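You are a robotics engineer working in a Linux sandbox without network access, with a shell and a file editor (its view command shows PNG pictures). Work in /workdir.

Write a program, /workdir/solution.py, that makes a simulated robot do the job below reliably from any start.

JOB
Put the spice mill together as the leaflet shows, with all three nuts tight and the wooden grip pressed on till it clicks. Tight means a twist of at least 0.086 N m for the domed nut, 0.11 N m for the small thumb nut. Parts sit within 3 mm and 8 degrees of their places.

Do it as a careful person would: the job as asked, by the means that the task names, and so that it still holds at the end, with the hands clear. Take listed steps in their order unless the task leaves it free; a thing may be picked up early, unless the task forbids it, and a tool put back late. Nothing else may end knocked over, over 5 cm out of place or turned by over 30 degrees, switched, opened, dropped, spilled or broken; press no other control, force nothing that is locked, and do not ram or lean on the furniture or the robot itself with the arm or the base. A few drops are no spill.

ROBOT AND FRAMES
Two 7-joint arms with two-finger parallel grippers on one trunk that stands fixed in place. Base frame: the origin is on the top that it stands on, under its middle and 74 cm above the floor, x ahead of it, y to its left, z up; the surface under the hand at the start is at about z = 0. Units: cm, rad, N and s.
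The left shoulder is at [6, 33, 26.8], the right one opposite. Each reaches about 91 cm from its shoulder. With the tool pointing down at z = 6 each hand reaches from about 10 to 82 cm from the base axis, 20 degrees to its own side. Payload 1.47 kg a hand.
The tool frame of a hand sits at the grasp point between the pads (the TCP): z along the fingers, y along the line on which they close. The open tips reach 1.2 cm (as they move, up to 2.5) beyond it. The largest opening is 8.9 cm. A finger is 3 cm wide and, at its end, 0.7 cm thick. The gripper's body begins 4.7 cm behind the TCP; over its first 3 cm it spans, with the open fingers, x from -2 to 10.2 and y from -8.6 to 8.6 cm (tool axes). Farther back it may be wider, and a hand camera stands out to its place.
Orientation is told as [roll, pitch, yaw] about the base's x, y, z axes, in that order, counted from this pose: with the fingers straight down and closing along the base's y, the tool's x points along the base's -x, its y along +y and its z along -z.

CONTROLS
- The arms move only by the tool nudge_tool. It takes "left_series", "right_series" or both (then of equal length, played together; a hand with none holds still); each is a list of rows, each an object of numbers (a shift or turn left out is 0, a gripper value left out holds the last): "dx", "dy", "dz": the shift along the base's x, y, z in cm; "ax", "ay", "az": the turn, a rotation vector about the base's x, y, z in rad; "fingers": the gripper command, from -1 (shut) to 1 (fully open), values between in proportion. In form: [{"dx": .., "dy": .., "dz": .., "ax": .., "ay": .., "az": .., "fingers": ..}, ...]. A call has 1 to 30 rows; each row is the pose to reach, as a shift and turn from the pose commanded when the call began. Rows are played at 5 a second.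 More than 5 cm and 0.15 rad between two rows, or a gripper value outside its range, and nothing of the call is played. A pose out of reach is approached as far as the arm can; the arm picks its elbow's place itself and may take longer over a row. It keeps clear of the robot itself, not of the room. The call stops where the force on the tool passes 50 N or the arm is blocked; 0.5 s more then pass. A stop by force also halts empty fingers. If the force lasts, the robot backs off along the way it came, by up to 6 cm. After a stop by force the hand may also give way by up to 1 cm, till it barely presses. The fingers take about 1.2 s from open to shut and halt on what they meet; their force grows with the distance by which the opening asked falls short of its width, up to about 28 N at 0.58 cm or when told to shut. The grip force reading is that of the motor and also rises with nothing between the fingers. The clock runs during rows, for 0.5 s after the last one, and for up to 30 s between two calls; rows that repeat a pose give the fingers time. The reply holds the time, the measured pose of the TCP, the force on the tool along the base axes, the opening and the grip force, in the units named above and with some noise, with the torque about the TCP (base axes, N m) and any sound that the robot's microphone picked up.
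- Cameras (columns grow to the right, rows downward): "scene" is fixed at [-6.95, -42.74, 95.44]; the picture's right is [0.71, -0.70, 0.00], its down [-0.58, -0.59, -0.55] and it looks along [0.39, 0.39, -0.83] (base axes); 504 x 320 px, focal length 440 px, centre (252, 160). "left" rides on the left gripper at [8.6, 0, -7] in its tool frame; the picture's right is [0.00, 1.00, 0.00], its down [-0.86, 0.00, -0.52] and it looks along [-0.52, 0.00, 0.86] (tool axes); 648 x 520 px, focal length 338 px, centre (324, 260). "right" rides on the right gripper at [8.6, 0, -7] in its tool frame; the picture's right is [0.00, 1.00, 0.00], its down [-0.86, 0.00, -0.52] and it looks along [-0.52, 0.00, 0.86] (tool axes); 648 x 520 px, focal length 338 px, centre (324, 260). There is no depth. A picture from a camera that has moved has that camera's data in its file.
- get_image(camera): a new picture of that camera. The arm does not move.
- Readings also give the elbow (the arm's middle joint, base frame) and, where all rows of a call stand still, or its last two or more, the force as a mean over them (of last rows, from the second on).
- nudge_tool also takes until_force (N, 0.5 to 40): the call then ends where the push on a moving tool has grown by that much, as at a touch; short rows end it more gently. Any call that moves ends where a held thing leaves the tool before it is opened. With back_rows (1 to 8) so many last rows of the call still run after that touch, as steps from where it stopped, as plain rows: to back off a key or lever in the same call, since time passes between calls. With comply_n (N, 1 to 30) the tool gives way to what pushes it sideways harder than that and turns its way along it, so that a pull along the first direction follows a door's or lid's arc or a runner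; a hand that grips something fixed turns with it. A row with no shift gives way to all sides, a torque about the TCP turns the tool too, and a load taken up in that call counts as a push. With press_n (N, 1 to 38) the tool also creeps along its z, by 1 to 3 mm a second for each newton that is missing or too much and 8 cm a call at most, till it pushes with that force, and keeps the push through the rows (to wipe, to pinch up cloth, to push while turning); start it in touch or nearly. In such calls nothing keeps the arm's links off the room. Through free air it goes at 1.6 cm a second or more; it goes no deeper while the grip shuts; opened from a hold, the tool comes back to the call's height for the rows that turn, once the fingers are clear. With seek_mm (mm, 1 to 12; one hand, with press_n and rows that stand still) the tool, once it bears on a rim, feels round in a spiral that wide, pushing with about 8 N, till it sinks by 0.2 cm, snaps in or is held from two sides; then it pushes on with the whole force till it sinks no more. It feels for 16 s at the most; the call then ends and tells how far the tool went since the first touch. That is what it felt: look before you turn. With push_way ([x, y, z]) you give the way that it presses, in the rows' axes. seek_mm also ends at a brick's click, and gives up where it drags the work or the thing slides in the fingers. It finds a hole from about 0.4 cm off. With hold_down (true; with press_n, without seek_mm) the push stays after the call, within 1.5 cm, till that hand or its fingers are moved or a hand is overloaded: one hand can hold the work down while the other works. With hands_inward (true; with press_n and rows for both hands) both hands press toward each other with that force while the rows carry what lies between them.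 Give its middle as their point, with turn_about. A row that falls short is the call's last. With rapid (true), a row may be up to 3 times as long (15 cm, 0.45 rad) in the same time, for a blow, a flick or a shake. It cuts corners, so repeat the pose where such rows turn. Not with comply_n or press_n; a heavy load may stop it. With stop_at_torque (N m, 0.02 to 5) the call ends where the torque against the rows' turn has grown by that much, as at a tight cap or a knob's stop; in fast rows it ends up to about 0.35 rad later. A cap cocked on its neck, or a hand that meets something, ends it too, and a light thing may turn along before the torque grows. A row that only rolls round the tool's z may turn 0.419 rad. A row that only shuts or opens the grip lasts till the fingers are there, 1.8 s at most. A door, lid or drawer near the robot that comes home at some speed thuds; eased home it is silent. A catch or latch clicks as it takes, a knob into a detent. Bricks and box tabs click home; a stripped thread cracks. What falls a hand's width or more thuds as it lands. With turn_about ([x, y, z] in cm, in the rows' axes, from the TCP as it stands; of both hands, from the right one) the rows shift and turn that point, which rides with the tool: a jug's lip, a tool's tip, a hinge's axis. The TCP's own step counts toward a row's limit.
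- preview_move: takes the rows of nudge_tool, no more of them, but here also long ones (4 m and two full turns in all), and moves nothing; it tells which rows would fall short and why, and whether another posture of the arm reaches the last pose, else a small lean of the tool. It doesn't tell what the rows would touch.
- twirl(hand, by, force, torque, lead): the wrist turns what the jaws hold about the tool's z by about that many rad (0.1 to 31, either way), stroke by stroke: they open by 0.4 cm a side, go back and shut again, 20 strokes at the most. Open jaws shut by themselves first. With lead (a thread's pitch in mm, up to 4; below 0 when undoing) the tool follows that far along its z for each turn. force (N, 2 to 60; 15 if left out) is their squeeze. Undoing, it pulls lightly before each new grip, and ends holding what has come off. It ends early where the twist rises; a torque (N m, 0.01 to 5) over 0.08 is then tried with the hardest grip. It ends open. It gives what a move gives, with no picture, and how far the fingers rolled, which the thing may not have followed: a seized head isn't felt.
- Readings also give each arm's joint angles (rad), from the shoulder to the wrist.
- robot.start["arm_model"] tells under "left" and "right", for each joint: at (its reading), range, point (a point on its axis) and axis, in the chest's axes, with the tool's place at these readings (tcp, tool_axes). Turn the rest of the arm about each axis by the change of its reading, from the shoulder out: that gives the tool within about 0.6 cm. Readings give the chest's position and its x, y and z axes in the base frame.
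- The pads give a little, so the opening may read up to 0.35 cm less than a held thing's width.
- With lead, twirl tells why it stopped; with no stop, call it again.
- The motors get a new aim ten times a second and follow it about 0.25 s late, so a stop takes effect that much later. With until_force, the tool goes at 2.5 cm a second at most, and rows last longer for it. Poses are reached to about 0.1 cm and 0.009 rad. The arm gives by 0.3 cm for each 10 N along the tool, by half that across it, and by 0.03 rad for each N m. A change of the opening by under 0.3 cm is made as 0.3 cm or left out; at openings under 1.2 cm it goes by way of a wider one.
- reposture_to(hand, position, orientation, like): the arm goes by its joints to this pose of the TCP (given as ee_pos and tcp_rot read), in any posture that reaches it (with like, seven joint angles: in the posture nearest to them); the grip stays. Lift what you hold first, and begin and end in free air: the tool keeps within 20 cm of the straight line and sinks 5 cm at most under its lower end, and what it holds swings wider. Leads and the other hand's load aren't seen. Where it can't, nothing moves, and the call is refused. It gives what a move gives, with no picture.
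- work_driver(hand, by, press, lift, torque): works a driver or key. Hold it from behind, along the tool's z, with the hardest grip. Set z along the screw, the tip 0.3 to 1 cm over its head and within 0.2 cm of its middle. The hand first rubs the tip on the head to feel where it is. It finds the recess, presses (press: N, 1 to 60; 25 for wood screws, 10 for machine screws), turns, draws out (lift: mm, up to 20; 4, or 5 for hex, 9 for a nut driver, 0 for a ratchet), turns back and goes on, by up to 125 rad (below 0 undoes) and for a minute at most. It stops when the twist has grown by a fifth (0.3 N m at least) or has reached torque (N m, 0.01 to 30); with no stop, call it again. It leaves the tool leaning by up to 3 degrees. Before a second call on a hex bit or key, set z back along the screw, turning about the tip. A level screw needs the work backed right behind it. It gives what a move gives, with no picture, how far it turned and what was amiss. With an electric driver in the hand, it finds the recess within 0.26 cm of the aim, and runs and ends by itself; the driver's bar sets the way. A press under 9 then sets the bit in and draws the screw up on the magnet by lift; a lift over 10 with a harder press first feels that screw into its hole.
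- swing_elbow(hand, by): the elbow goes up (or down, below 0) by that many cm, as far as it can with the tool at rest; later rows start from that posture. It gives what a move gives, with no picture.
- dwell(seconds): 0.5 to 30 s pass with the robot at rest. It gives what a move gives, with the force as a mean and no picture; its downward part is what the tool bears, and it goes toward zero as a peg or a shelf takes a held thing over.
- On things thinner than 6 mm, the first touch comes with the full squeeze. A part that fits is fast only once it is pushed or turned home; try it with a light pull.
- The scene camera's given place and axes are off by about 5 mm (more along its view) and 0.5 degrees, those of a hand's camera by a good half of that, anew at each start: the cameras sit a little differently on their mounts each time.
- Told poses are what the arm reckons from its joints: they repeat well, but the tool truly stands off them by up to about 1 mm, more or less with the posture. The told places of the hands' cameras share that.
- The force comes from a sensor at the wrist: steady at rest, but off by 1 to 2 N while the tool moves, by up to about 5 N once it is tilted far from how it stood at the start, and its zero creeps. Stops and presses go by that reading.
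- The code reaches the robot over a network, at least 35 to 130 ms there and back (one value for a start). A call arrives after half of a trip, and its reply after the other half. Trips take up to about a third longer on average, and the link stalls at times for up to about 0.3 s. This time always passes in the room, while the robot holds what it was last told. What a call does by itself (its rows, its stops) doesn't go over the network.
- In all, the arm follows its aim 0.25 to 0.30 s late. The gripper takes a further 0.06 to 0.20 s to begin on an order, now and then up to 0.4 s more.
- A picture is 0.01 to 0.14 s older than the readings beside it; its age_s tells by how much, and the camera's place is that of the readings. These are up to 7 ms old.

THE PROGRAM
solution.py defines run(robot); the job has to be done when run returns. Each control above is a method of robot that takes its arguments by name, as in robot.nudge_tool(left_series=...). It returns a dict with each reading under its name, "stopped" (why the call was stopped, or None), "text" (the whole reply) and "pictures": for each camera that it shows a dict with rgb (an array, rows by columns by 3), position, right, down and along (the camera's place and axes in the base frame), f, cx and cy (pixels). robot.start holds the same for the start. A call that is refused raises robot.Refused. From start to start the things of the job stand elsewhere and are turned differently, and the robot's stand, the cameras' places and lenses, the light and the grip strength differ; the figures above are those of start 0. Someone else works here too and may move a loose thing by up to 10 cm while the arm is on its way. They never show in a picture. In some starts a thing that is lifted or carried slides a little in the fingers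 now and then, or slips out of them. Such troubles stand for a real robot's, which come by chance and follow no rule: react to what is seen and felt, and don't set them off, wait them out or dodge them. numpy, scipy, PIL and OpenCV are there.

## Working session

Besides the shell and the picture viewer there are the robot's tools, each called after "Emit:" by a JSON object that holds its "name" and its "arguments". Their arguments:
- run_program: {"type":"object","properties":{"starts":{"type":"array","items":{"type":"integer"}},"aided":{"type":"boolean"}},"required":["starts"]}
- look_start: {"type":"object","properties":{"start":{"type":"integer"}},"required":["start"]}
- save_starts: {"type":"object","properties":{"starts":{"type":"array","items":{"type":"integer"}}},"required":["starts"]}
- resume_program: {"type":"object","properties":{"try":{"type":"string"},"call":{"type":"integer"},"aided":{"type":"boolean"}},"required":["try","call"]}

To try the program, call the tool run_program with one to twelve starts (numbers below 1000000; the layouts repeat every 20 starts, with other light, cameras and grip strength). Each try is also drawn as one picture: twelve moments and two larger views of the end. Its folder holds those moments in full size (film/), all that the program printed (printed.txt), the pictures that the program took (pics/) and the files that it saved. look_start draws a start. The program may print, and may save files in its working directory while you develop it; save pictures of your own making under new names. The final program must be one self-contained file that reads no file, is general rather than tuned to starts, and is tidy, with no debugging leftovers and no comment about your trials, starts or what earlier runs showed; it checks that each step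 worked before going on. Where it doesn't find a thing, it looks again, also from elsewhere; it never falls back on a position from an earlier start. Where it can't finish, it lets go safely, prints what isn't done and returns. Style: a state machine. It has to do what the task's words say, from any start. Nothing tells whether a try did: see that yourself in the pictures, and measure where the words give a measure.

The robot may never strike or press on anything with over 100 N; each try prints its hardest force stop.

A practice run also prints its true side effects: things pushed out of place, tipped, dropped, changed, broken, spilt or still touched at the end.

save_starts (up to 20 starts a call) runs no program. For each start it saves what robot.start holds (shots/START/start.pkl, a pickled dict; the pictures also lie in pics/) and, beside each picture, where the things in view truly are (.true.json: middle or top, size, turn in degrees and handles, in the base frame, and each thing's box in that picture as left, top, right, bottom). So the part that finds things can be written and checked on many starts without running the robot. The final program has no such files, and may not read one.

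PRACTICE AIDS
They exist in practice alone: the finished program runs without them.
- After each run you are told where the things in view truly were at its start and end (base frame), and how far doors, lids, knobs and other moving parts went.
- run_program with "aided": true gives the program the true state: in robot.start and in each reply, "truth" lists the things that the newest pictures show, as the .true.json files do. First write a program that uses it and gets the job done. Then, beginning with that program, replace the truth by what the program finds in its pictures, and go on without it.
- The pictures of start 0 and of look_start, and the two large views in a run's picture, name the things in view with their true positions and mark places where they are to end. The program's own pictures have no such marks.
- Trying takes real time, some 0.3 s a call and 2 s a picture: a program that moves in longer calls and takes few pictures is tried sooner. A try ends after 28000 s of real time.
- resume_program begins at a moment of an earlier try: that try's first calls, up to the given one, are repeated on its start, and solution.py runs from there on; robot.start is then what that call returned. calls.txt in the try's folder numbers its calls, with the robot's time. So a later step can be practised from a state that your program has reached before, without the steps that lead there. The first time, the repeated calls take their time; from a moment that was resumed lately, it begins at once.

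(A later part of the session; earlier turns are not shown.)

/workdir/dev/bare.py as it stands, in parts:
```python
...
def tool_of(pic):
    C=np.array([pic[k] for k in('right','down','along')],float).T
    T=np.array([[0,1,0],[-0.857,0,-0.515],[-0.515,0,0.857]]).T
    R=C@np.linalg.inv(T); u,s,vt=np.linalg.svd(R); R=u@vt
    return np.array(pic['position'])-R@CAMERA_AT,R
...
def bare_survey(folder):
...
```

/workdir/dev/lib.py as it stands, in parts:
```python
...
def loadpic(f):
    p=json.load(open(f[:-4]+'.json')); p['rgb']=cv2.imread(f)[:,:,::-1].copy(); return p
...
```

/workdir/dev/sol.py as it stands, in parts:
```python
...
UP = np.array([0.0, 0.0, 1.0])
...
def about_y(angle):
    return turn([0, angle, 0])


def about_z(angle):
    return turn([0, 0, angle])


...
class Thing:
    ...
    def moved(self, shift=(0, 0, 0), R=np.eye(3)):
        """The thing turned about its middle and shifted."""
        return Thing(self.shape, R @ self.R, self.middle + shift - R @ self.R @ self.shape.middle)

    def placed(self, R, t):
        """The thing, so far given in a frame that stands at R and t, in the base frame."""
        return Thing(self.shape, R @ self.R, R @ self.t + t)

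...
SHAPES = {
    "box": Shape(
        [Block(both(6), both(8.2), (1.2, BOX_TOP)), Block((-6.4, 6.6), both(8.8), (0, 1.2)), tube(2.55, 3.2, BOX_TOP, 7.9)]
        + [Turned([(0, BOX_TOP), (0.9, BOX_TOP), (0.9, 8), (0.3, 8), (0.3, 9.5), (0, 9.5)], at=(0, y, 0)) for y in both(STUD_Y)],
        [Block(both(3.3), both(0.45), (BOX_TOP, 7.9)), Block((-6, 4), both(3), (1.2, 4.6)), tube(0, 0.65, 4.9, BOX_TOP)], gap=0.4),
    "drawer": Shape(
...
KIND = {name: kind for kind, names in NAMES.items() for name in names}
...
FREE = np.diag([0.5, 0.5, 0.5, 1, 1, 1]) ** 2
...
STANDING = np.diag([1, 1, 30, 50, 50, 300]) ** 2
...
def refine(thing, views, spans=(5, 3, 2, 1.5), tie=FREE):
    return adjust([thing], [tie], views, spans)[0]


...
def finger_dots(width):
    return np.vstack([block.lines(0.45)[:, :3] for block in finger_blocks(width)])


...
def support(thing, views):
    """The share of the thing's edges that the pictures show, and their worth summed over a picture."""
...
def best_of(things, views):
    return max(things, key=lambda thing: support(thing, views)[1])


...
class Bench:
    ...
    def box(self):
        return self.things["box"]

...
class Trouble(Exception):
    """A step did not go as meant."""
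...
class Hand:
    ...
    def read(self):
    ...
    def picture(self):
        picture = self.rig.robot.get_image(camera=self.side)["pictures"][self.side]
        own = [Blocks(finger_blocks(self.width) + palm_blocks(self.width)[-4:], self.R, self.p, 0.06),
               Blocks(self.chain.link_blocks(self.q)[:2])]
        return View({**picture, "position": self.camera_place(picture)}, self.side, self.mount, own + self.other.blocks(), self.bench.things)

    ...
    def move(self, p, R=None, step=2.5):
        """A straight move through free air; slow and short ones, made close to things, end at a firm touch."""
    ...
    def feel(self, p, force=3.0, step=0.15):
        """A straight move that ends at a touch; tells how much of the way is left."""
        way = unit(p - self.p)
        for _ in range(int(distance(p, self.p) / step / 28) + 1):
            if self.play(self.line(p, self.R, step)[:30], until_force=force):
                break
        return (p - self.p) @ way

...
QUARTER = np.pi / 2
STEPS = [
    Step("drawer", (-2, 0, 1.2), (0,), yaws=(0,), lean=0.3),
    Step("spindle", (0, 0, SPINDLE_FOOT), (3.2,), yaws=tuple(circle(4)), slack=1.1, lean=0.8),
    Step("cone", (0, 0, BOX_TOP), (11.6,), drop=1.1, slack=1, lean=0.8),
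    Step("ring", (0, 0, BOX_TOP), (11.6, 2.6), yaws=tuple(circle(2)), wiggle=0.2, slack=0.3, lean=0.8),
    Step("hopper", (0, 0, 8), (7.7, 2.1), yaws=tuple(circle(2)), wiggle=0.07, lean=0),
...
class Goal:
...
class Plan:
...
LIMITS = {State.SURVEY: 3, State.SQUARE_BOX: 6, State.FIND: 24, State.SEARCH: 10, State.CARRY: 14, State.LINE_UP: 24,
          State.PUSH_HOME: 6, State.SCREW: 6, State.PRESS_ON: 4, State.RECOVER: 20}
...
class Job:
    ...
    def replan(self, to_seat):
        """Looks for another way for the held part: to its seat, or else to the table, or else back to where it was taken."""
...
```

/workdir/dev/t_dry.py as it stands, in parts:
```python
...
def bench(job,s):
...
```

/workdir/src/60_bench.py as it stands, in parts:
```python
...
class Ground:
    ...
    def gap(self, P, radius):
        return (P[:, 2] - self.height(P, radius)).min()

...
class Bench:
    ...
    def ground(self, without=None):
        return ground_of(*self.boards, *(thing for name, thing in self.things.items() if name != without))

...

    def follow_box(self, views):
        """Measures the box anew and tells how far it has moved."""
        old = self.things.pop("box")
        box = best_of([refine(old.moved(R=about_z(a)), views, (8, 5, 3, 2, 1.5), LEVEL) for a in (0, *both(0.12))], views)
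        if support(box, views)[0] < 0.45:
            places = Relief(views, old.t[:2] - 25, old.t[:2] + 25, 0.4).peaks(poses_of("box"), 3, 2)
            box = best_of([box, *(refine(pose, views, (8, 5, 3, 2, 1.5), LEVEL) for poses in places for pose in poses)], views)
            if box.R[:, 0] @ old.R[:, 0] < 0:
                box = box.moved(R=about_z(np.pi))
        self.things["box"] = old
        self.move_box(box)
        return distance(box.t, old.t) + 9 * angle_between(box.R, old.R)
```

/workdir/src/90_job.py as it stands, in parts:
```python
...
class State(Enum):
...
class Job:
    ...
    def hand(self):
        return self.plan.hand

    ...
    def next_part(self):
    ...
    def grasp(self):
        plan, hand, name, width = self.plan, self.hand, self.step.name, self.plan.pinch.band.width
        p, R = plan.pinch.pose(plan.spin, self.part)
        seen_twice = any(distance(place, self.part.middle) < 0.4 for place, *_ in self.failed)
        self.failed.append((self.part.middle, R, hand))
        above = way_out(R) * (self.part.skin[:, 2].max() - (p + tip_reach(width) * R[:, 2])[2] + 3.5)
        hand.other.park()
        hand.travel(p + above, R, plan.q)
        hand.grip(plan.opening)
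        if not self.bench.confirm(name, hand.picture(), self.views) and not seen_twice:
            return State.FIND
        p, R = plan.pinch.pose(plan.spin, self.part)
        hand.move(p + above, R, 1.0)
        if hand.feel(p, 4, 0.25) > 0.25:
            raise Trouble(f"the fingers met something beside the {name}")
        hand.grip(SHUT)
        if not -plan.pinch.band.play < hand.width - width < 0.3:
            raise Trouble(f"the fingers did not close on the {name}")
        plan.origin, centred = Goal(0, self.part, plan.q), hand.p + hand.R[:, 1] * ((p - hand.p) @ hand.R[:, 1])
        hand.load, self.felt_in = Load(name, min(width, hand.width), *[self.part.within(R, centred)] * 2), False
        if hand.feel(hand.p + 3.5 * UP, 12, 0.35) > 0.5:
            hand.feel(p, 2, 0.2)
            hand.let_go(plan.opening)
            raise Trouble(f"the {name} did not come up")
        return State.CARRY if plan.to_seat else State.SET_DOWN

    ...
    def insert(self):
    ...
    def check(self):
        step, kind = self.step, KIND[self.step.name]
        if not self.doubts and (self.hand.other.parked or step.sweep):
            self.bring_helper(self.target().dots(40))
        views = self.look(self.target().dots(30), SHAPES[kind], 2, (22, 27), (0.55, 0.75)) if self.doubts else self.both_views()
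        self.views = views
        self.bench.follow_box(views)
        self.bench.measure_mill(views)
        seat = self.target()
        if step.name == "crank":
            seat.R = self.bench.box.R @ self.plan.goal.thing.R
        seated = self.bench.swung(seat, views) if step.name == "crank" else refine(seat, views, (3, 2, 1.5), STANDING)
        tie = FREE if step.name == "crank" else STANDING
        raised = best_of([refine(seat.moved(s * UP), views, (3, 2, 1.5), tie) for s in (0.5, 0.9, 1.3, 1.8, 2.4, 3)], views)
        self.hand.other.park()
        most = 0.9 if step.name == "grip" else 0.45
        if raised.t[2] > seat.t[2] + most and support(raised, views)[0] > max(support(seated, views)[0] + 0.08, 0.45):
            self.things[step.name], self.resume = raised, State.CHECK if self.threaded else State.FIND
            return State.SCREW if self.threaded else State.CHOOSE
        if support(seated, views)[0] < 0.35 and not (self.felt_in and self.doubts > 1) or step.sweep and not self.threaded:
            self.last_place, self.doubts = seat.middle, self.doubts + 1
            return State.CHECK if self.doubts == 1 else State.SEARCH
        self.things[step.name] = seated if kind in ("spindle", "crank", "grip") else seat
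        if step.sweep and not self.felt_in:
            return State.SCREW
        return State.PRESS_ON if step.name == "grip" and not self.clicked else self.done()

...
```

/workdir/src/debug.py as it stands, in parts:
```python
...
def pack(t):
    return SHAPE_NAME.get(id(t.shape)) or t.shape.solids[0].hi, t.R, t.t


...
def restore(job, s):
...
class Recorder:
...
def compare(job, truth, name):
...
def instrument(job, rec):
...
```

View /tmp/o.png

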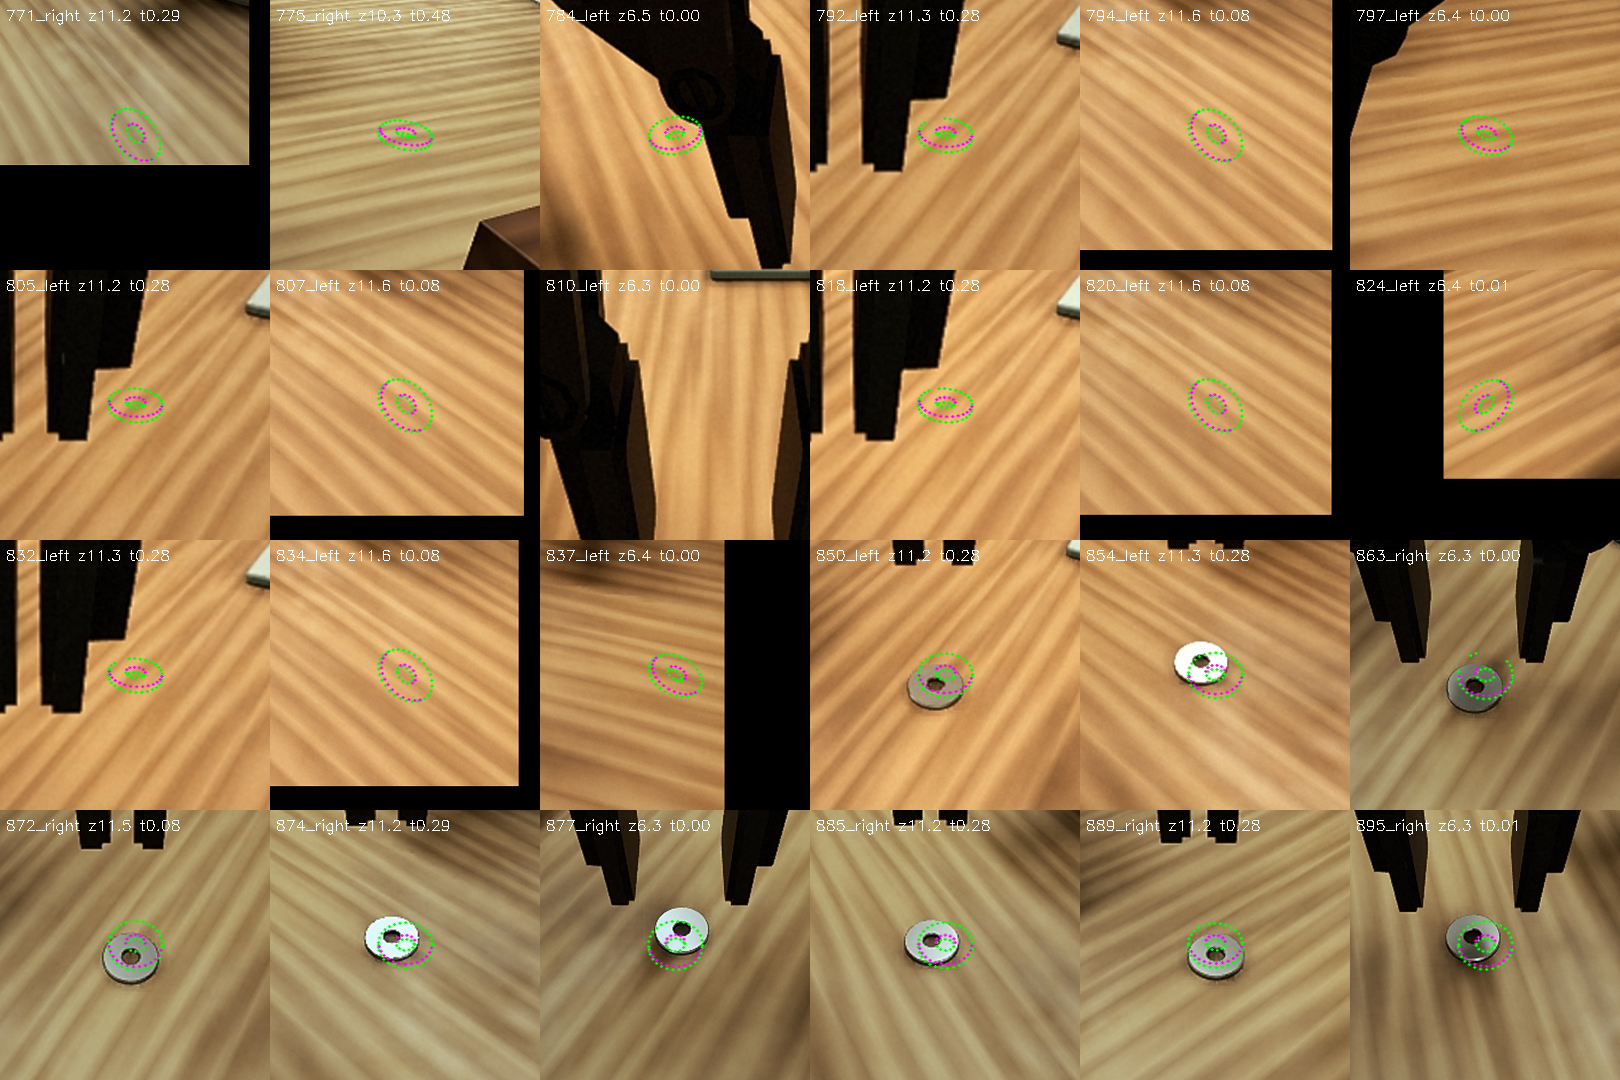

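```bash
cd /workdir; cat dev/build.py; cat src/mid.py; python - <<'E'
import sys; sys.path.insert(0,'dev'); from ed import *
sub('60_bench.py',[('''    def follow_box(self, views):''','''    def perched(self, seat, views):
        """The part as it would sit if it had stuck above its seat; a crank then hangs aslant."""
        if seat.shape is not SHAPES["crank"]:
            return best_of([refine(seat.moved(rise * UP), views, (3, 2, 1.5), STANDING) for rise in (0.5, 0.9, 1.3, 1.8, 2.4, 3)], views)
        ways = [Thing(seat.shape, seat.R @ about_z(swing) @ about_y(droop), seat.t + rise * UP)
                for swing, droop, rise in product(np.arange(-6, 7) * 0.1, np.arange(5) * 0.1, (0.6, 1, 1.4, 2))]
        ways.sort(key=lambda way: -support(way, views)[1])
        return best_of([refine(way, views, (4, 3, 2, 1.5)) for way in ways[:8]], views)

    def follow_box(self, views):''')])
sub('90_job.py',[('''        tie = FREE if step.name == "crank" else STANDING
        raised = best_of([refine(seat.moved(s * UP), views, (3, 2, 1.5), tie) for s in (0.5, 0.9, 1.3, 1.8, 2.4, 3)], views)
''','''        raised = self.bench.perched(seat, views)
'''),
('''            raise Trouble(f"the fingers met something beside the {name}")
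''','''            raise Trouble(f"the fingers met something beside the {name}")
        if name == "washer" and self.bench.ground(name).gap(finger_dots(width) @ R.T + p, 0.2) < 0.4:
            hand.feel(p - 0.6 * UP, 2, 0.06)  # it is so thin that the fingertips have to slide along what it lies on
''')])
E
cat > src/back.py <<'E'


def run(robot):
    folder, n = RESUME
    rec = Recorder(robot, n, pickle.load(open('/workdir/shots/0/start.pkl', 'rb')))
    job = Job(rec)
    instrument(job, rec)
    try:
        snap = pickle.load(open(SNAP, 'rb'))
        snap['reply'] = {k: v for k, v in robot.start.items() if k != 'pictures'}
        restore(job, snap)
        job.next_part()
        if job.step.name == 'crank':
            job.plan = Plan(0, job.left, None, 0, 0, None, Goal(0, Thing(SHAPES['crank'], about_z(-QUARTER), np.zeros(3)), None), True)
            job.felt_in = True
            job.run(State.CHECK)
        else:
            job.run(State.FIND)
    except Exception:
        rec.say(traceback.format_exc())
        print(traceback.format_exc()[-600:])
E
grep -n "get_image" runs/041_start167/calls.txt | sed -n '130,175p' | tr '\n' ';'
```

```text
import glob,sys
def source(debug=None):
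    s=''.join(open(f).read() for f in sorted(glob.glob('/workdir/src/[0-9]*.py')))
    for d in (debug.split(',') if debug else []): s+='\n\n'+open(f'/workdir/src/{d}.py').read()
    return s.rstrip('\n')+'\n'
if __name__=='__main__':
    s=source(sys.argv[1] if len(sys.argv)>1 else None)
    for a in sys.argv[2:]:
        k=a.split('=')[0]; assert f'\n{k} = None\n' in s; s=s.replace(f'\n{k} = None\n',f'\n{k} = {a.split("=",1)[1]}\n')
    compile(s,'s','exec'); open('/workdir/solution.py','w').write(s)
MID = None


def run(robot):
    folder, snap_n, n, name = MID
    rec = Recorder(robot, n, pickle.load(open('/workdir/shots/0/start.pkl', 'rb')))
    job = Job(rec)
    instrument(job, rec)
    try:
        snap = pickle.load(open(f'/workdir/runs/{folder}/snap_{snap_n}.pkl', 'rb'))
        snap['reply'] = rec.start
        restore(job, snap)
        job.step = next(s for s in STEPS if s.name == name)
        job.things[name] = job.part.moved(np.array([36.8, -3.1, 20]) - job.part.middle)
        job.bench.astray = KIND[name]
        job.run(State.FIND)
    except Exception:
        rec.say(traceback.format_exc())
        print(traceback.format_exc()[-600:])
610:610 1244.8 s get_image;615:615 1256.0 s get_image;619:619 1261.0 s get_image;624:624 1270.0 s get_image;633:633 1290.2 s get_image;634:634 1290.3 s get_image;637:637 1294.5 s get_image;638:638 1294.6 s get_image;652:652 1321.7 s get_image;653:653 1321.8 s get_image;671:671 1360.8 s get_image;672:672 1360.9 s get_image;675:675 1366.9 s get_image;676:676 1367.0 s get_image;690:690 1394.5 s get_image;691:691 1394.6 s get_image;714:714 1447.4 s get_image;718:718 1453.5 s get_image;726:726 1469.1 s get_image;734:734 1483.7 s get_image;736:736 1486.6 s get_image;739:739 1492.4 s get_image;747:747 1506.5 s get_image;749:749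 1509.4 s get_image;752:752 1516.3 s get_image;760:760 1530.4 s get_image;762:762 1533.3 s get_image;765:765 1543.0 s get_image;773:773 1558.9 s get_image;775:775 1561.8 s get_image;778:778 1567.9 s get_image;791:791 1594.6 s get_image;795:795 1600.1 s get_image;804:804 1620.2 s get_image;812:812 1633.8 s get_image;814:814 1636.9 s get_image;817:817 1643.2 s get_image;825:825 1657.7 s get_image;829:829 1663.8 s get_image;835:835 1677.9 s get_image;843:843 1691.2 s get_image;847:847 1696.6 s get_image;855:855 1715.1 s get_image;863:863 1727.9 s get_image;867:867 1734.0 s get_image;872:872 1746.9 s get_image;
```

```bash
cd /workdir/dev; export OMP_NUM_THREADS=1 OPENBLAS_NUM_THREADS=1; sed -i '1i SNAP = None' ../src/back.py; sed -i '1i\\' ../src/back.py; python - <<'E'
from bare import *
b,m=bare_survey('041_start167')
R,t=b.box.R,b.box.t
for s in STEPS[:9]:
    b.things[s.name]=Thing(SHAPES[KIND[s.name]],np.eye(3),s.seat).placed(R,t); b.fitted.append(s.name)
b.things['crank']=Thing(SHAPES['crank'],about_z(-QUARTER),STEPS[9].seat).placed(R,t)
def snap(f):
    pickle.dump(dict(things={n:pack(t) for n,t in b.things.items()},boards=[pack(t) for t in b.boards],fitted=list(b.fitted),woods=b.woods,mistaken=[],mounts=[m['left'],m['right']]),open(f,'wb'))
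print({n:t.middle for n,t in b.things.items()})
snap('/workdir/dev/snap167a.pkl')
p,_=tool_of(loadpic('/workdir/runs/041_start167/pics/784_left.png')); print(p)
b.fitted.append('crank'); b.things['washer']=Thing(SHAPES['washer'],np.eye(3),[p[0],p[1],0])
snap('/workdir/dev/snap167b.pkl')
E
cd ..; python dev/build.py debug,back "RESUME=('041_start167',602)" "SNAP='/workdir/dev/snap167a.pkl'" "STOP_AFTER='washer'"
```

```text
['005_left.png', '008_left.png', '010_left.png', '012_left.png', '015_left.png', '017_left.png', '024_right.png', '027_right.png', '029_right.png', '032_right.png', '034_right.png', '037_right.png'] True
{'box': array([35.42,  2.8 ,  4.76]), 'leaflet': array([57.84, 11.54, 13.29]), 'holder': array([41.5 , 19.38,  2.29]), 'rails': array([ 42.54, -19.98,   1.22]), 'peg': array([ 22.54, -15.  ,   1.65]), 'napkin 12': array([59.7 , 46.9 ,  3.75]), 'hopper': array([35.32,  2.8 , 10.51]), 'drawer': array([33.32,  2.81,  2.81]), 'cover': array([35.32,  2.8 , 13.71]), 'crank': array([35.3 , -1.4 , 17.21]), 'spindle': array([35.32,  2.8 , 11.56]), 'washer': array([ 22.5 , -14.94,   1.98]), 'ring': array([35.32,  2.8 ,  8.21]), 'cone': array([35.33,  2.8 ,  8.21]), 'collar': array([35.33,  2.8 , 15.51]), 'domed nut': array([ 24.78, -20.56,   2.29]), 'left thumb nut': array([35.36,  9.6 ,  9.51]), 'right thumb nut': array([35.29, -4.  ,  9.51]), 'grip': array([ 42.58, -26.98,   2.13])}
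[19.09 -6.92  6.46]
```

Emit:
{"name": "resume_program", "arguments": {"try": "041_start167", "call": 602, "aided": true}}

```text
start 167: the program ran to its end; ended at 1363 s after 79 calls; force stops 0; side effects: none; picture: runs/042_start167/film.png
truly, at the start (base frame, cm): spice mill box middle [35.4, 2.7, 4.8], turned -90.0 degrees; spice drawer middle [33.3, 19.4, 2.4], turned 23.0 degrees; mill spindle middle [41.5, 19.3, 7.4], turned -90.0 degrees; cone burr middle [41.5, 26.5, 1.8], turned -90.0 degrees; ring burr middle [41.5, 33.5, 1.8], turned -90.0 degrees; red hopper middle [28.0, 32.0, 3.3], turned 0.0 degrees; hopper cover middle [33.0, -28.0, 2.1], turned -90.0 degrees; spacer collar middle [47.2, -31.9, 1.0], turned -77.0 degrees; iron crank middle [43.5, -15.8, 2.8], turned 41.0 degrees; crank washer middle [22.5, -15.0, 2.0], turned -90.0 degrees; small thumb nut middle [26.7, -38.7, 1.0], turned -79.0 degrees; domed nut middle [24.7, -20.7, 1.9], turned -55.0 degrees; wooden crank grip middle [42.5, -27.0, 2.1], turned 112.0 degrees; spice mill leaflet middle [58.0, 11.0, 13.3], turned -90.0 degrees; burr board middle [32.5, 26.5, 1.9], turned -90.0 degrees; crank board middle [32.5, -22.5, 1.3], turned -90.0 degrees
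truly, at the end (base frame, cm): spice mill box middle [35.4, 2.7, 4.8], turned -90.0 degrees; spice drawer middle [33.3, 2.8, 2.8], turned -90.0 degrees; mill spindle middle [35.2, 2.8, 11.5], turned -93.0 degrees; red hopper middle [35.2, 2.8, 10.5], turned -90.0 degrees; hopper cover middle [35.2, 2.8, 13.7], turned -36.0 degrees; spacer collar middle [35.1, 2.8, 15.5], turned 105.0 degrees; iron crank middle [34.9, -1.5, 16.9], turned -93.0 degrees; crank washer middle [35.1, 2.7, 17.3], turned 164.0 degrees; small thumb nut middle [35.2, -4.1, 9.5], turned 62.0 degrees; small thumb nut middle [35.3, 9.5, 9.5], turned 174.0 degrees; domed nut middle [24.7, -20.7, 1.9], turned -55.0 degrees; wooden crank grip middle [42.8, -26.8, 2.1], turned 36.0 degrees; burr board middle [32.5, 26.5, 1.9], turned -90.0 degrees
Not done: domed nut, grip.
```

```bash
cd /workdir; cut -c1-200 runs/042_start167/log.txt
```

```text
[602 1230s] NEXT_PART 
  => FIND cpu 0.0
[602 1230s] CHECK crank
    603 pic left
    604 pic right
    605 r reposture_to  p 19.98,-55.00,32.02 r -0.00,0.00,2.15 w 0.00 F -0.9,0.8,-0.2 Tz 0.010
  => CHOOSE cpu 3.9 crank at [35.19 -1.43 16.88] tilt 21 yaw -91 | err [-0.01  0.07  0.08] tilt 21 yaw -1
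[605 1237s] CHOOSE crank
  => GRASP cpu 0.4 right seat True cost 0.5 x 0.0 lean -0.20 aside -0.7 depth 0.4 open 4.0 drop 0.15
[605 1237s] GRASP crank
    606 l reposture_to  p 42.46,33.63,28.98 r 0.21,-0.13,-1.93 w 4.43 F 0.7,0.0,-1.3 Tz -0.040
    607 l reposture_to  p 19.97,54.97,31.95 r 0.01,0.00,-2.15 w 4.43 F 0.2,-0.2,-1.4 Tz -0.020
    608 r reposture_to  p 42.46,-34.55,29.52 r -0.00,0.08,-2.85 w 0.00 F -0.7,0.4,-0.8 Tz 0.000
    609 r reposture_to  p 34.93,3.17,24.54 r 0.05,0.16,-1.59 w 0.00 F -0.6,0.6,-0.1 Tz -0.010
    610 r 2  p 34.96,3.09,24.54 r 0.05,0.16,-1.59 w 3.99 F -0.4,0.5,-0.8 Tz -0.010
    611 pic right
    612 r 3 until_force=20 p 34.96,3.08,24.63 r 0.05,0.16,-1.60 w 3.99 F -0.5,0.6,-0.8 Tz -0.020
    613 r 19 until_force=4 p 35.22,3.11,19.90 r 0.05,0.16,-1.60 w 3.99 F -0.5,0.5,-0.7 Tz -0.010
    614 r 2  p 35.22,3.11,19.88 r 0.05,0.16,-1.60 w 2.21 F -0.6,0.3,-0.7 Tz -0.010
    615 r 11 until_force=12 p 35.19,3.12,23.38 r 0.05,0.16,-1.60 w 2.21 F -0.3,0.2,-1.6 Tz -0.010
  => CARRY cpu 0.2 crank at [35.17 -1.43 20.38] tilt 21 yaw -91 | err [-0.03  0.07  3.58] tilt 21 yaw -1
[615 1257s] CARRY crank
    616 r 3  p 35.22,3.14,24.99 r 0.05,0.16,-1.60 w 2.21 F -0.9,0.5,-1.7 Tz -0.030
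    617 r reposture_to  p 35.28,3.88,25.02 r 0.00,-0.20,-1.58 w 2.21 F -0.6,0.3,-1.7 Tz 0.030
    618 r 3 until_force=20 p 35.24,3.80,24.19 r 0.00,-0.19,-1.58 w 2.21 F -0.5,0.0,-1.1 Tz 0.030
    619 l 2  p 20.02,54.96,31.95 r 0.00,0.00,-2.15 w 0.00 F 0.3,-0.2,-1.3 Tz -0.020
    620 l reposture_to  p 46.40,9.98,28.41 r 0.00,-0.83,-2.44 w 0.00 F 0.5,-0.5,-1.7 Tz -0.100
    621 pic left
    622 pic right
  => LINE_UP cpu 2.8 crank at [35.2  -1.45 23.06] tilt 0 yaw -91 | err [0.   0.15 0.16] tilt 1 yaw 0
[622 1267s] LINE_UP crank
    623 r 4 until_force=20 p 35.45,3.96,24.21 r -0.00,-0.20,-1.76 w 2.21 F -0.7,0.6,-1.9 Tz 0.030
    624 r 8 until_force=3 p 35.28,3.79,21.11 r -0.01,-0.20,-1.76 w 2.21 F -0.3,0.0,-1.4 Tz 0.020
    625 pic left
    626 pic right
    627 r 3 until_force=20 p 35.53,3.98,21.21 r 0.00,-0.20,-1.79 w 2.21 F -0.4,0.5,-1.7 Tz 0.030
    628 pic left
    629 pic right
    630 r 3 until_force=20 p 35.43,3.88,21.15 r 0.00,-0.20,-1.83 w 2.21 F -0.8,0.8,-1.6 Tz 0.050
    631 pic left
    632 pic right
    633 r 3 until_force=20 p 35.50,3.85,21.22 r -0.01,-0.19,-1.87 w 2.21 F -0.8,0.4,-1.7 Tz 0.040
  => INSERT cpu 2.5 crank at [33.92 -1.18 20.04] tilt 0 yaw -107 | err [-0.18  0.12  0.14] tilt 1 yaw -14
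[633 1278s] INSERT crank
    634 r 18 until_force=3 p 35.48,3.83,18.53 r -0.01,-0.19,-1.87 w 2.21 F -0.5,0.2,-1.8 Tz 0.030
  => RELEASE cpu 0.0 crank at [33.9  -1.2  17.35] tilt 0 yaw -107 | err [-0.2   0.1  -2.55] tilt 1 yaw -14
[634 1283s] RELEASE crank
    635 r 5 until_force=20 p 35.11,3.92,18.49 r -0.00,-0.20,-1.58 w 2.21 F -0.6,0.1,-0.5 Tz 0.030
    636 r 2  p 35.11,3.91,18.49 r 0.00,-0.19,-1.58 w 2.96 F -0.5,0.6,-0.3 Tz 0.020
    637 r 7 until_force=5 p 35.11,3.92,20.97 r 0.00,-0.19,-1.58 w 2.96 F -0.3,0.6,-0.7 Tz 0.020
    638 r 2  p 35.12,3.92,20.96 r 0.00,-0.19,-1.58 w 4.96 F -0.6,0.7,-0.5 Tz 0.020
    639 r 4  p 35.12,3.91,24.02 r 0.00,-0.19,-1.58 w 4.96 F -0.7,0.6,-0.9 Tz 0.030
  => CHECK cpu 0.0 crank at [35.05 -1.36 17.34] tilt 0 yaw -90 | err [ 0.95 -0.06 -2.56] tilt 1 yaw -14
[639 1290s] CHECK crank
    640 pic left
    641 pic right
    642 l reposture_to  p 19.95,55.05,31.94 r 0.01,0.00,-2.15 w 0.00 F 0.5,-0.3,-1.1 Tz -0.020
  => NEXT_PART cpu 2.1 crank at [34.9  -1.44 17.  ] tilt 5 yaw -93 | err [-0.    0.06  0.1 ] tilt 5 yaw -2
[642 1295s] NEXT_PART crank
  => FIND cpu 0.0
[642 1295s] FIND washer
    643 r reposture_to  p 22.00,-12.19,22.00 r 0.00,-0.28,-1.40 w 4.96 F -0.5,0.3,-0.4 Tz 0.030
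    644 r 6  p 22.04,-12.23,13.01 r 0.00,-0.28,-1.39 w 4.96 F -0.7,0.3,-0.4 Tz 0.050
    645 r 2  p 22.04,-12.23,13.01 r 0.00,-0.28,-1.39 w 0.44 F -0.7,0.5,-0.4 Tz 0.050
    646 pic right
    647 r 6  p 22.01,-12.25,22.02 r 0.00,-0.28,-1.39 w 0.44 F -0.9,0.5,-0.4 Tz 0.050
    648 r reposture_to  p 25.25,-14.98,22.03 r 0.00,-0.28,-3.14 w 0.44 F -0.5,0.0,-1.1 Tz 0.000
    649 r 6  p 25.19,-14.97,13.00 r 0.00,-0.28,-3.14 w 0.44 F -0.5,0.8,-0.9 Tz 0.030
    650 pic right
  => CHOOSE cpu 0.6 washer at [ 22.49 -14.95   1.95] tilt 0 yaw 0 | err [-0.01  0.05 -0.05] tilt 0 yaw 0
[650 1308s] CHOOSE washer
  => GRASP cpu 2.6 right seat True cost 1.8 x 0.0 lean -0.20 aside 0 depth 0.25 open 3.0 drop 0.49
[650 1308s] GRASP washer
    651 r 6  p 25.20,-14.94,21.99 r 0.00,-0.28,-3.14 w 0.44 F -0.6,0.3,-1.2 Tz 0.000
    652 r reposture_to  p 22.76,-14.66,21.99 r 0.00,-0.20,-2.36 w 0.44 F -0.3,0.7,-0.4 Tz 0.030
    653 r 8  p 22.79,-14.61,8.07 r -0.00,-0.20,-2.35 w 0.44 F -0.4,0.4,-0.7 Tz 0.020
    654 r 2  p 22.79,-14.62,8.06 r -0.00,-0.20,-2.35 w 2.96 F -0.4,0.5,-0.7 Tz 0.020
    655 pic right
    656 r 3 until_force=20 p 22.79,-14.62,8.06 r -0.00,-0.20,-2.35 w 2.96 F -0.4,0.7,-0.6 Tz 0.030
    657 r 16 until_force=4 p 22.79,-14.67,4.05 r -0.00,-0.20,-2.35 w 2.96 F -0.4,0.4,-0.4 Tz 0.020
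    658 r 2  p 22.80,-14.66,4.06 r -0.00,-0.20,-2.35 w 2.29 F -0.5,0.5,-0.5 Tz 0.020
    659 r 11 until_force=12 p 22.85,-14.70,7.56 r -0.00,-0.20,-2.35 w 2.29 F -0.8,0.3,-0.6 Tz 0.020
  => CARRY cpu 0.1 washer at [ 22.54 -15.01   5.45] tilt 0 yaw 0 | err [ 0.04 -0.01  3.45] tilt 0 yaw 0
[659 1327s] CARRY washer
    660 r 8  p 22.77,-14.70,21.99 r -0.00,-0.20,-2.35 w 2.29 F -0.7,0.5,-1.1 Tz 0.030
    661 r reposture_to  p 35.40,2.40,24.07 r 0.00,-0.20,2.08 w 2.29 F -1.3,0.4,-0.5 Tz -0.040
    662 l 2  p 19.99,54.98,32.05 r 0.00,0.00,-2.15 w 0.00 F 0.5,0.0,-1.2 Tz -0.020
    663 l reposture_to  p 33.07,14.90,31.10 r 0.00,-0.63,-1.40 w 0.00 F 0.5,0.0,-1.6 Tz -0.060
    664 pic left
    665 pic right
  => LINE_UP cpu 1.7 washer at [35.22  2.76 22.01] tilt 0 yaw -105 | err [0.02 0.06 0.11] tilt 0 yaw 254
[665 1337s] LINE_UP washer
    666 r 3 until_force=20 p 35.43,2.42,24.05 r 0.00,-0.20,2.09 w 2.29 F -1.1,0.5,-0.5 Tz -0.030
    667 r 8 until_force=3 p 35.28,2.41,21.01 r 0.00,-0.20,2.09 w 2.29 F -0.6,0.2,-1.0 Tz -0.020
    668 pic left
    669 pic right
    670 r 3 until_force=20 p 35.43,2.47,20.95 r -0.01,-0.19,2.10 w 2.29 F -1.0,0.6,-0.9 Tz -0.030
  => INSERT cpu 0.8 washer at [35.23  2.81 18.93] tilt 0 yaw -105 | err [0.23 0.11 0.03] tilt 0 yaw 254
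[670 1343s] INSERT washer
    671 r 9 until_force=3 p 35.40,2.40,19.71 r -0.00,-0.19,2.09 w 2.29 F -0.9,0.3,-0.7 Tz -0.020
  => RELEASE cpu 0.0 washer at [35.2   2.73 17.69] tilt 0 yaw -105 | err [ 0.2   0.03 -1.21] tilt 0 yaw 254
[671 1346s] RELEASE washer
    672 r 2  p 35.40,2.40,19.72 r -0.00,-0.19,2.10 w 3.09 F -0.9,0.3,-0.8 Tz -0.020
    673 r 7 until_force=5 p 35.43,2.36,22.17 r -0.01,-0.19,2.09 w 3.09 F -1.2,0.3,-0.7 Tz -0.040
    674 r 2  p 35.43,2.36,22.15 r -0.00,-0.19,2.09 w 5.08 F -1.4,0.4,-0.6 Tz -0.040
    675 r 4  p 35.41,2.37,25.17 r -0.00,-0.19,2.10 w 5.08 F -0.8,0.4,-1.0 Tz -0.020
  => CHECK cpu 0.0 washer at [35.2   2.73 17.69] tilt 0 yaw -105 | err [ 0.2   0.03 -1.21] tilt 0 yaw 254
[675 1352s] CHECK washer
    676 pic left
    677 pic right
    678 l reposture_to  p 19.97,55.03,31.97 r 0.00,0.00,-2.15 w 0.00 F 0.0,-0.1,-0.9 Tz -0.010
  => NEXT_PART cpu 0.8 washer at [35.2   2.75 17.16] tilt 0 yaw -105 | err [ 0.1   0.05 -0.14] tilt 5 yaw 254
    679 r 2  p 35.40,2.37,25.25 r -0.00,-0.19,2.10 w 6.28 F -0.9,0.1,-1.2 Tz -0.030
    680 r reposture_to  p 42.09,-34.46,30.11 r -0.08,-0.06,2.15 w 6.28 F -0.6,0.3,-0.8 Tz -0.010
    681 r reposture_to  p 20.02,-55.02,32.00 r -0.00,-0.00,2.15 w 6.28 F -0.7,0.3,-0.6 Tz 0.010
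```

```bash
cd /workdir; python - <<'E'
s=open('src/back.py').read()
s=s.replace('''        else:
            job.run(State.FIND)''','''        else:
            count = []

            def carry():
                count.append(1)
                job.hand.move(job.hand.p + 6 * UP)
                job.hand.picture()
                rec.say('   HELD ' + compare(job, rec.truth, 'washer'))
                job.replan(False)
                return State.SET_DOWN if len(count) < 5 and job.visits[State.FIND] < 9 else State.FINISH
            job.carry = carry
            LIMITS[State.FIND] = 9
            job.run(State.FIND)''')
open('src/back.py','w').write(s)
E
python dev/build.py debug,back "RESUME=('041_start167',713)" "SNAP='/workdir/dev/snap167b.pkl'"
```

```text
(no output)
```

Emit:
{"name": "resume_program", "arguments": {"try": "041_start167", "call": 713, "aided": true}}

```text
start 167: the program ran to its end; ended at 1826 s after 188 calls; force stops 1, the hardest at 56 N; side effects: none; picture: runs/043_start167/film.png
truly, at the start (base frame, cm): spice mill box middle [35.4, 2.7, 4.8], turned -90.0 degrees; spice drawer middle [33.3, 19.4, 2.4], turned 23.0 degrees; mill spindle middle [41.5, 19.3, 7.4], turned -90.0 degrees; cone burr middle [41.5, 26.5, 1.8], turned -90.0 degrees; ring burr middle [41.5, 33.5, 1.8], turned -90.0 degrees; red hopper middle [28.0, 32.0, 3.3], turned 0.0 degrees; hopper cover middle [33.0, -28.0, 2.1], turned -90.0 degrees; spacer collar middle [47.2, -31.9, 1.0], turned -77.0 degrees; iron crank middle [43.5, -15.8, 2.8], turned 41.0 degrees; crank washer middle [22.5, -15.0, 2.0], turned -90.0 degrees; small thumb nut middle [26.7, -38.7, 1.0], turned -79.0 degrees; domed nut middle [24.7, -20.7, 1.9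], turned -55.0 degrees; wooden crank grip middle [42.5, -27.0, 2.1], turned 112.0 degrees; spice mill leaflet middle [58.0, 11.0, 13.3], turned -90.0 degrees; burr board middle [32.5, 26.5, 1.9], turned -90.0 degrees; crank board middle [32.5, -22.5, 1.3], turned -90.0 degrees
truly, at the end (base frame, cm): spice mill box middle [35.4, 2.7, 4.8], turned -90.0 degrees; spice drawer middle [33.3, 2.8, 2.8], turned -90.0 degrees; red hopper middle [35.2, 2.8, 10.5], turned -90.0 degrees; hopper cover middle [35.2, 2.8, 13.7], turned -34.0 degrees; spacer collar middle [35.2, 2.8, 15.5], turned 124.0 degrees; iron crank middle [37.3, -0.8, 16.8], turned -60.0 degrees; crank washer middle [16.9, 11.0, 0.2], turned -93.0 degrees; small thumb nut middle [35.2, -4.1, 9.5], turned 63.0 degrees; domed nut middle [24.7, -20.7, 1.9], turned -55.0 degrees; wooden crank grip middle [42.8, -26.8, 2.1], turned 36.0 degrees; burr board middle [32.5, 26.5, 1.9], turned -90.0 degrees
GRASP: the fingers did not close on the washer
GRASP: the washer slipped out
Not done: washer, domed nut, grip.
```

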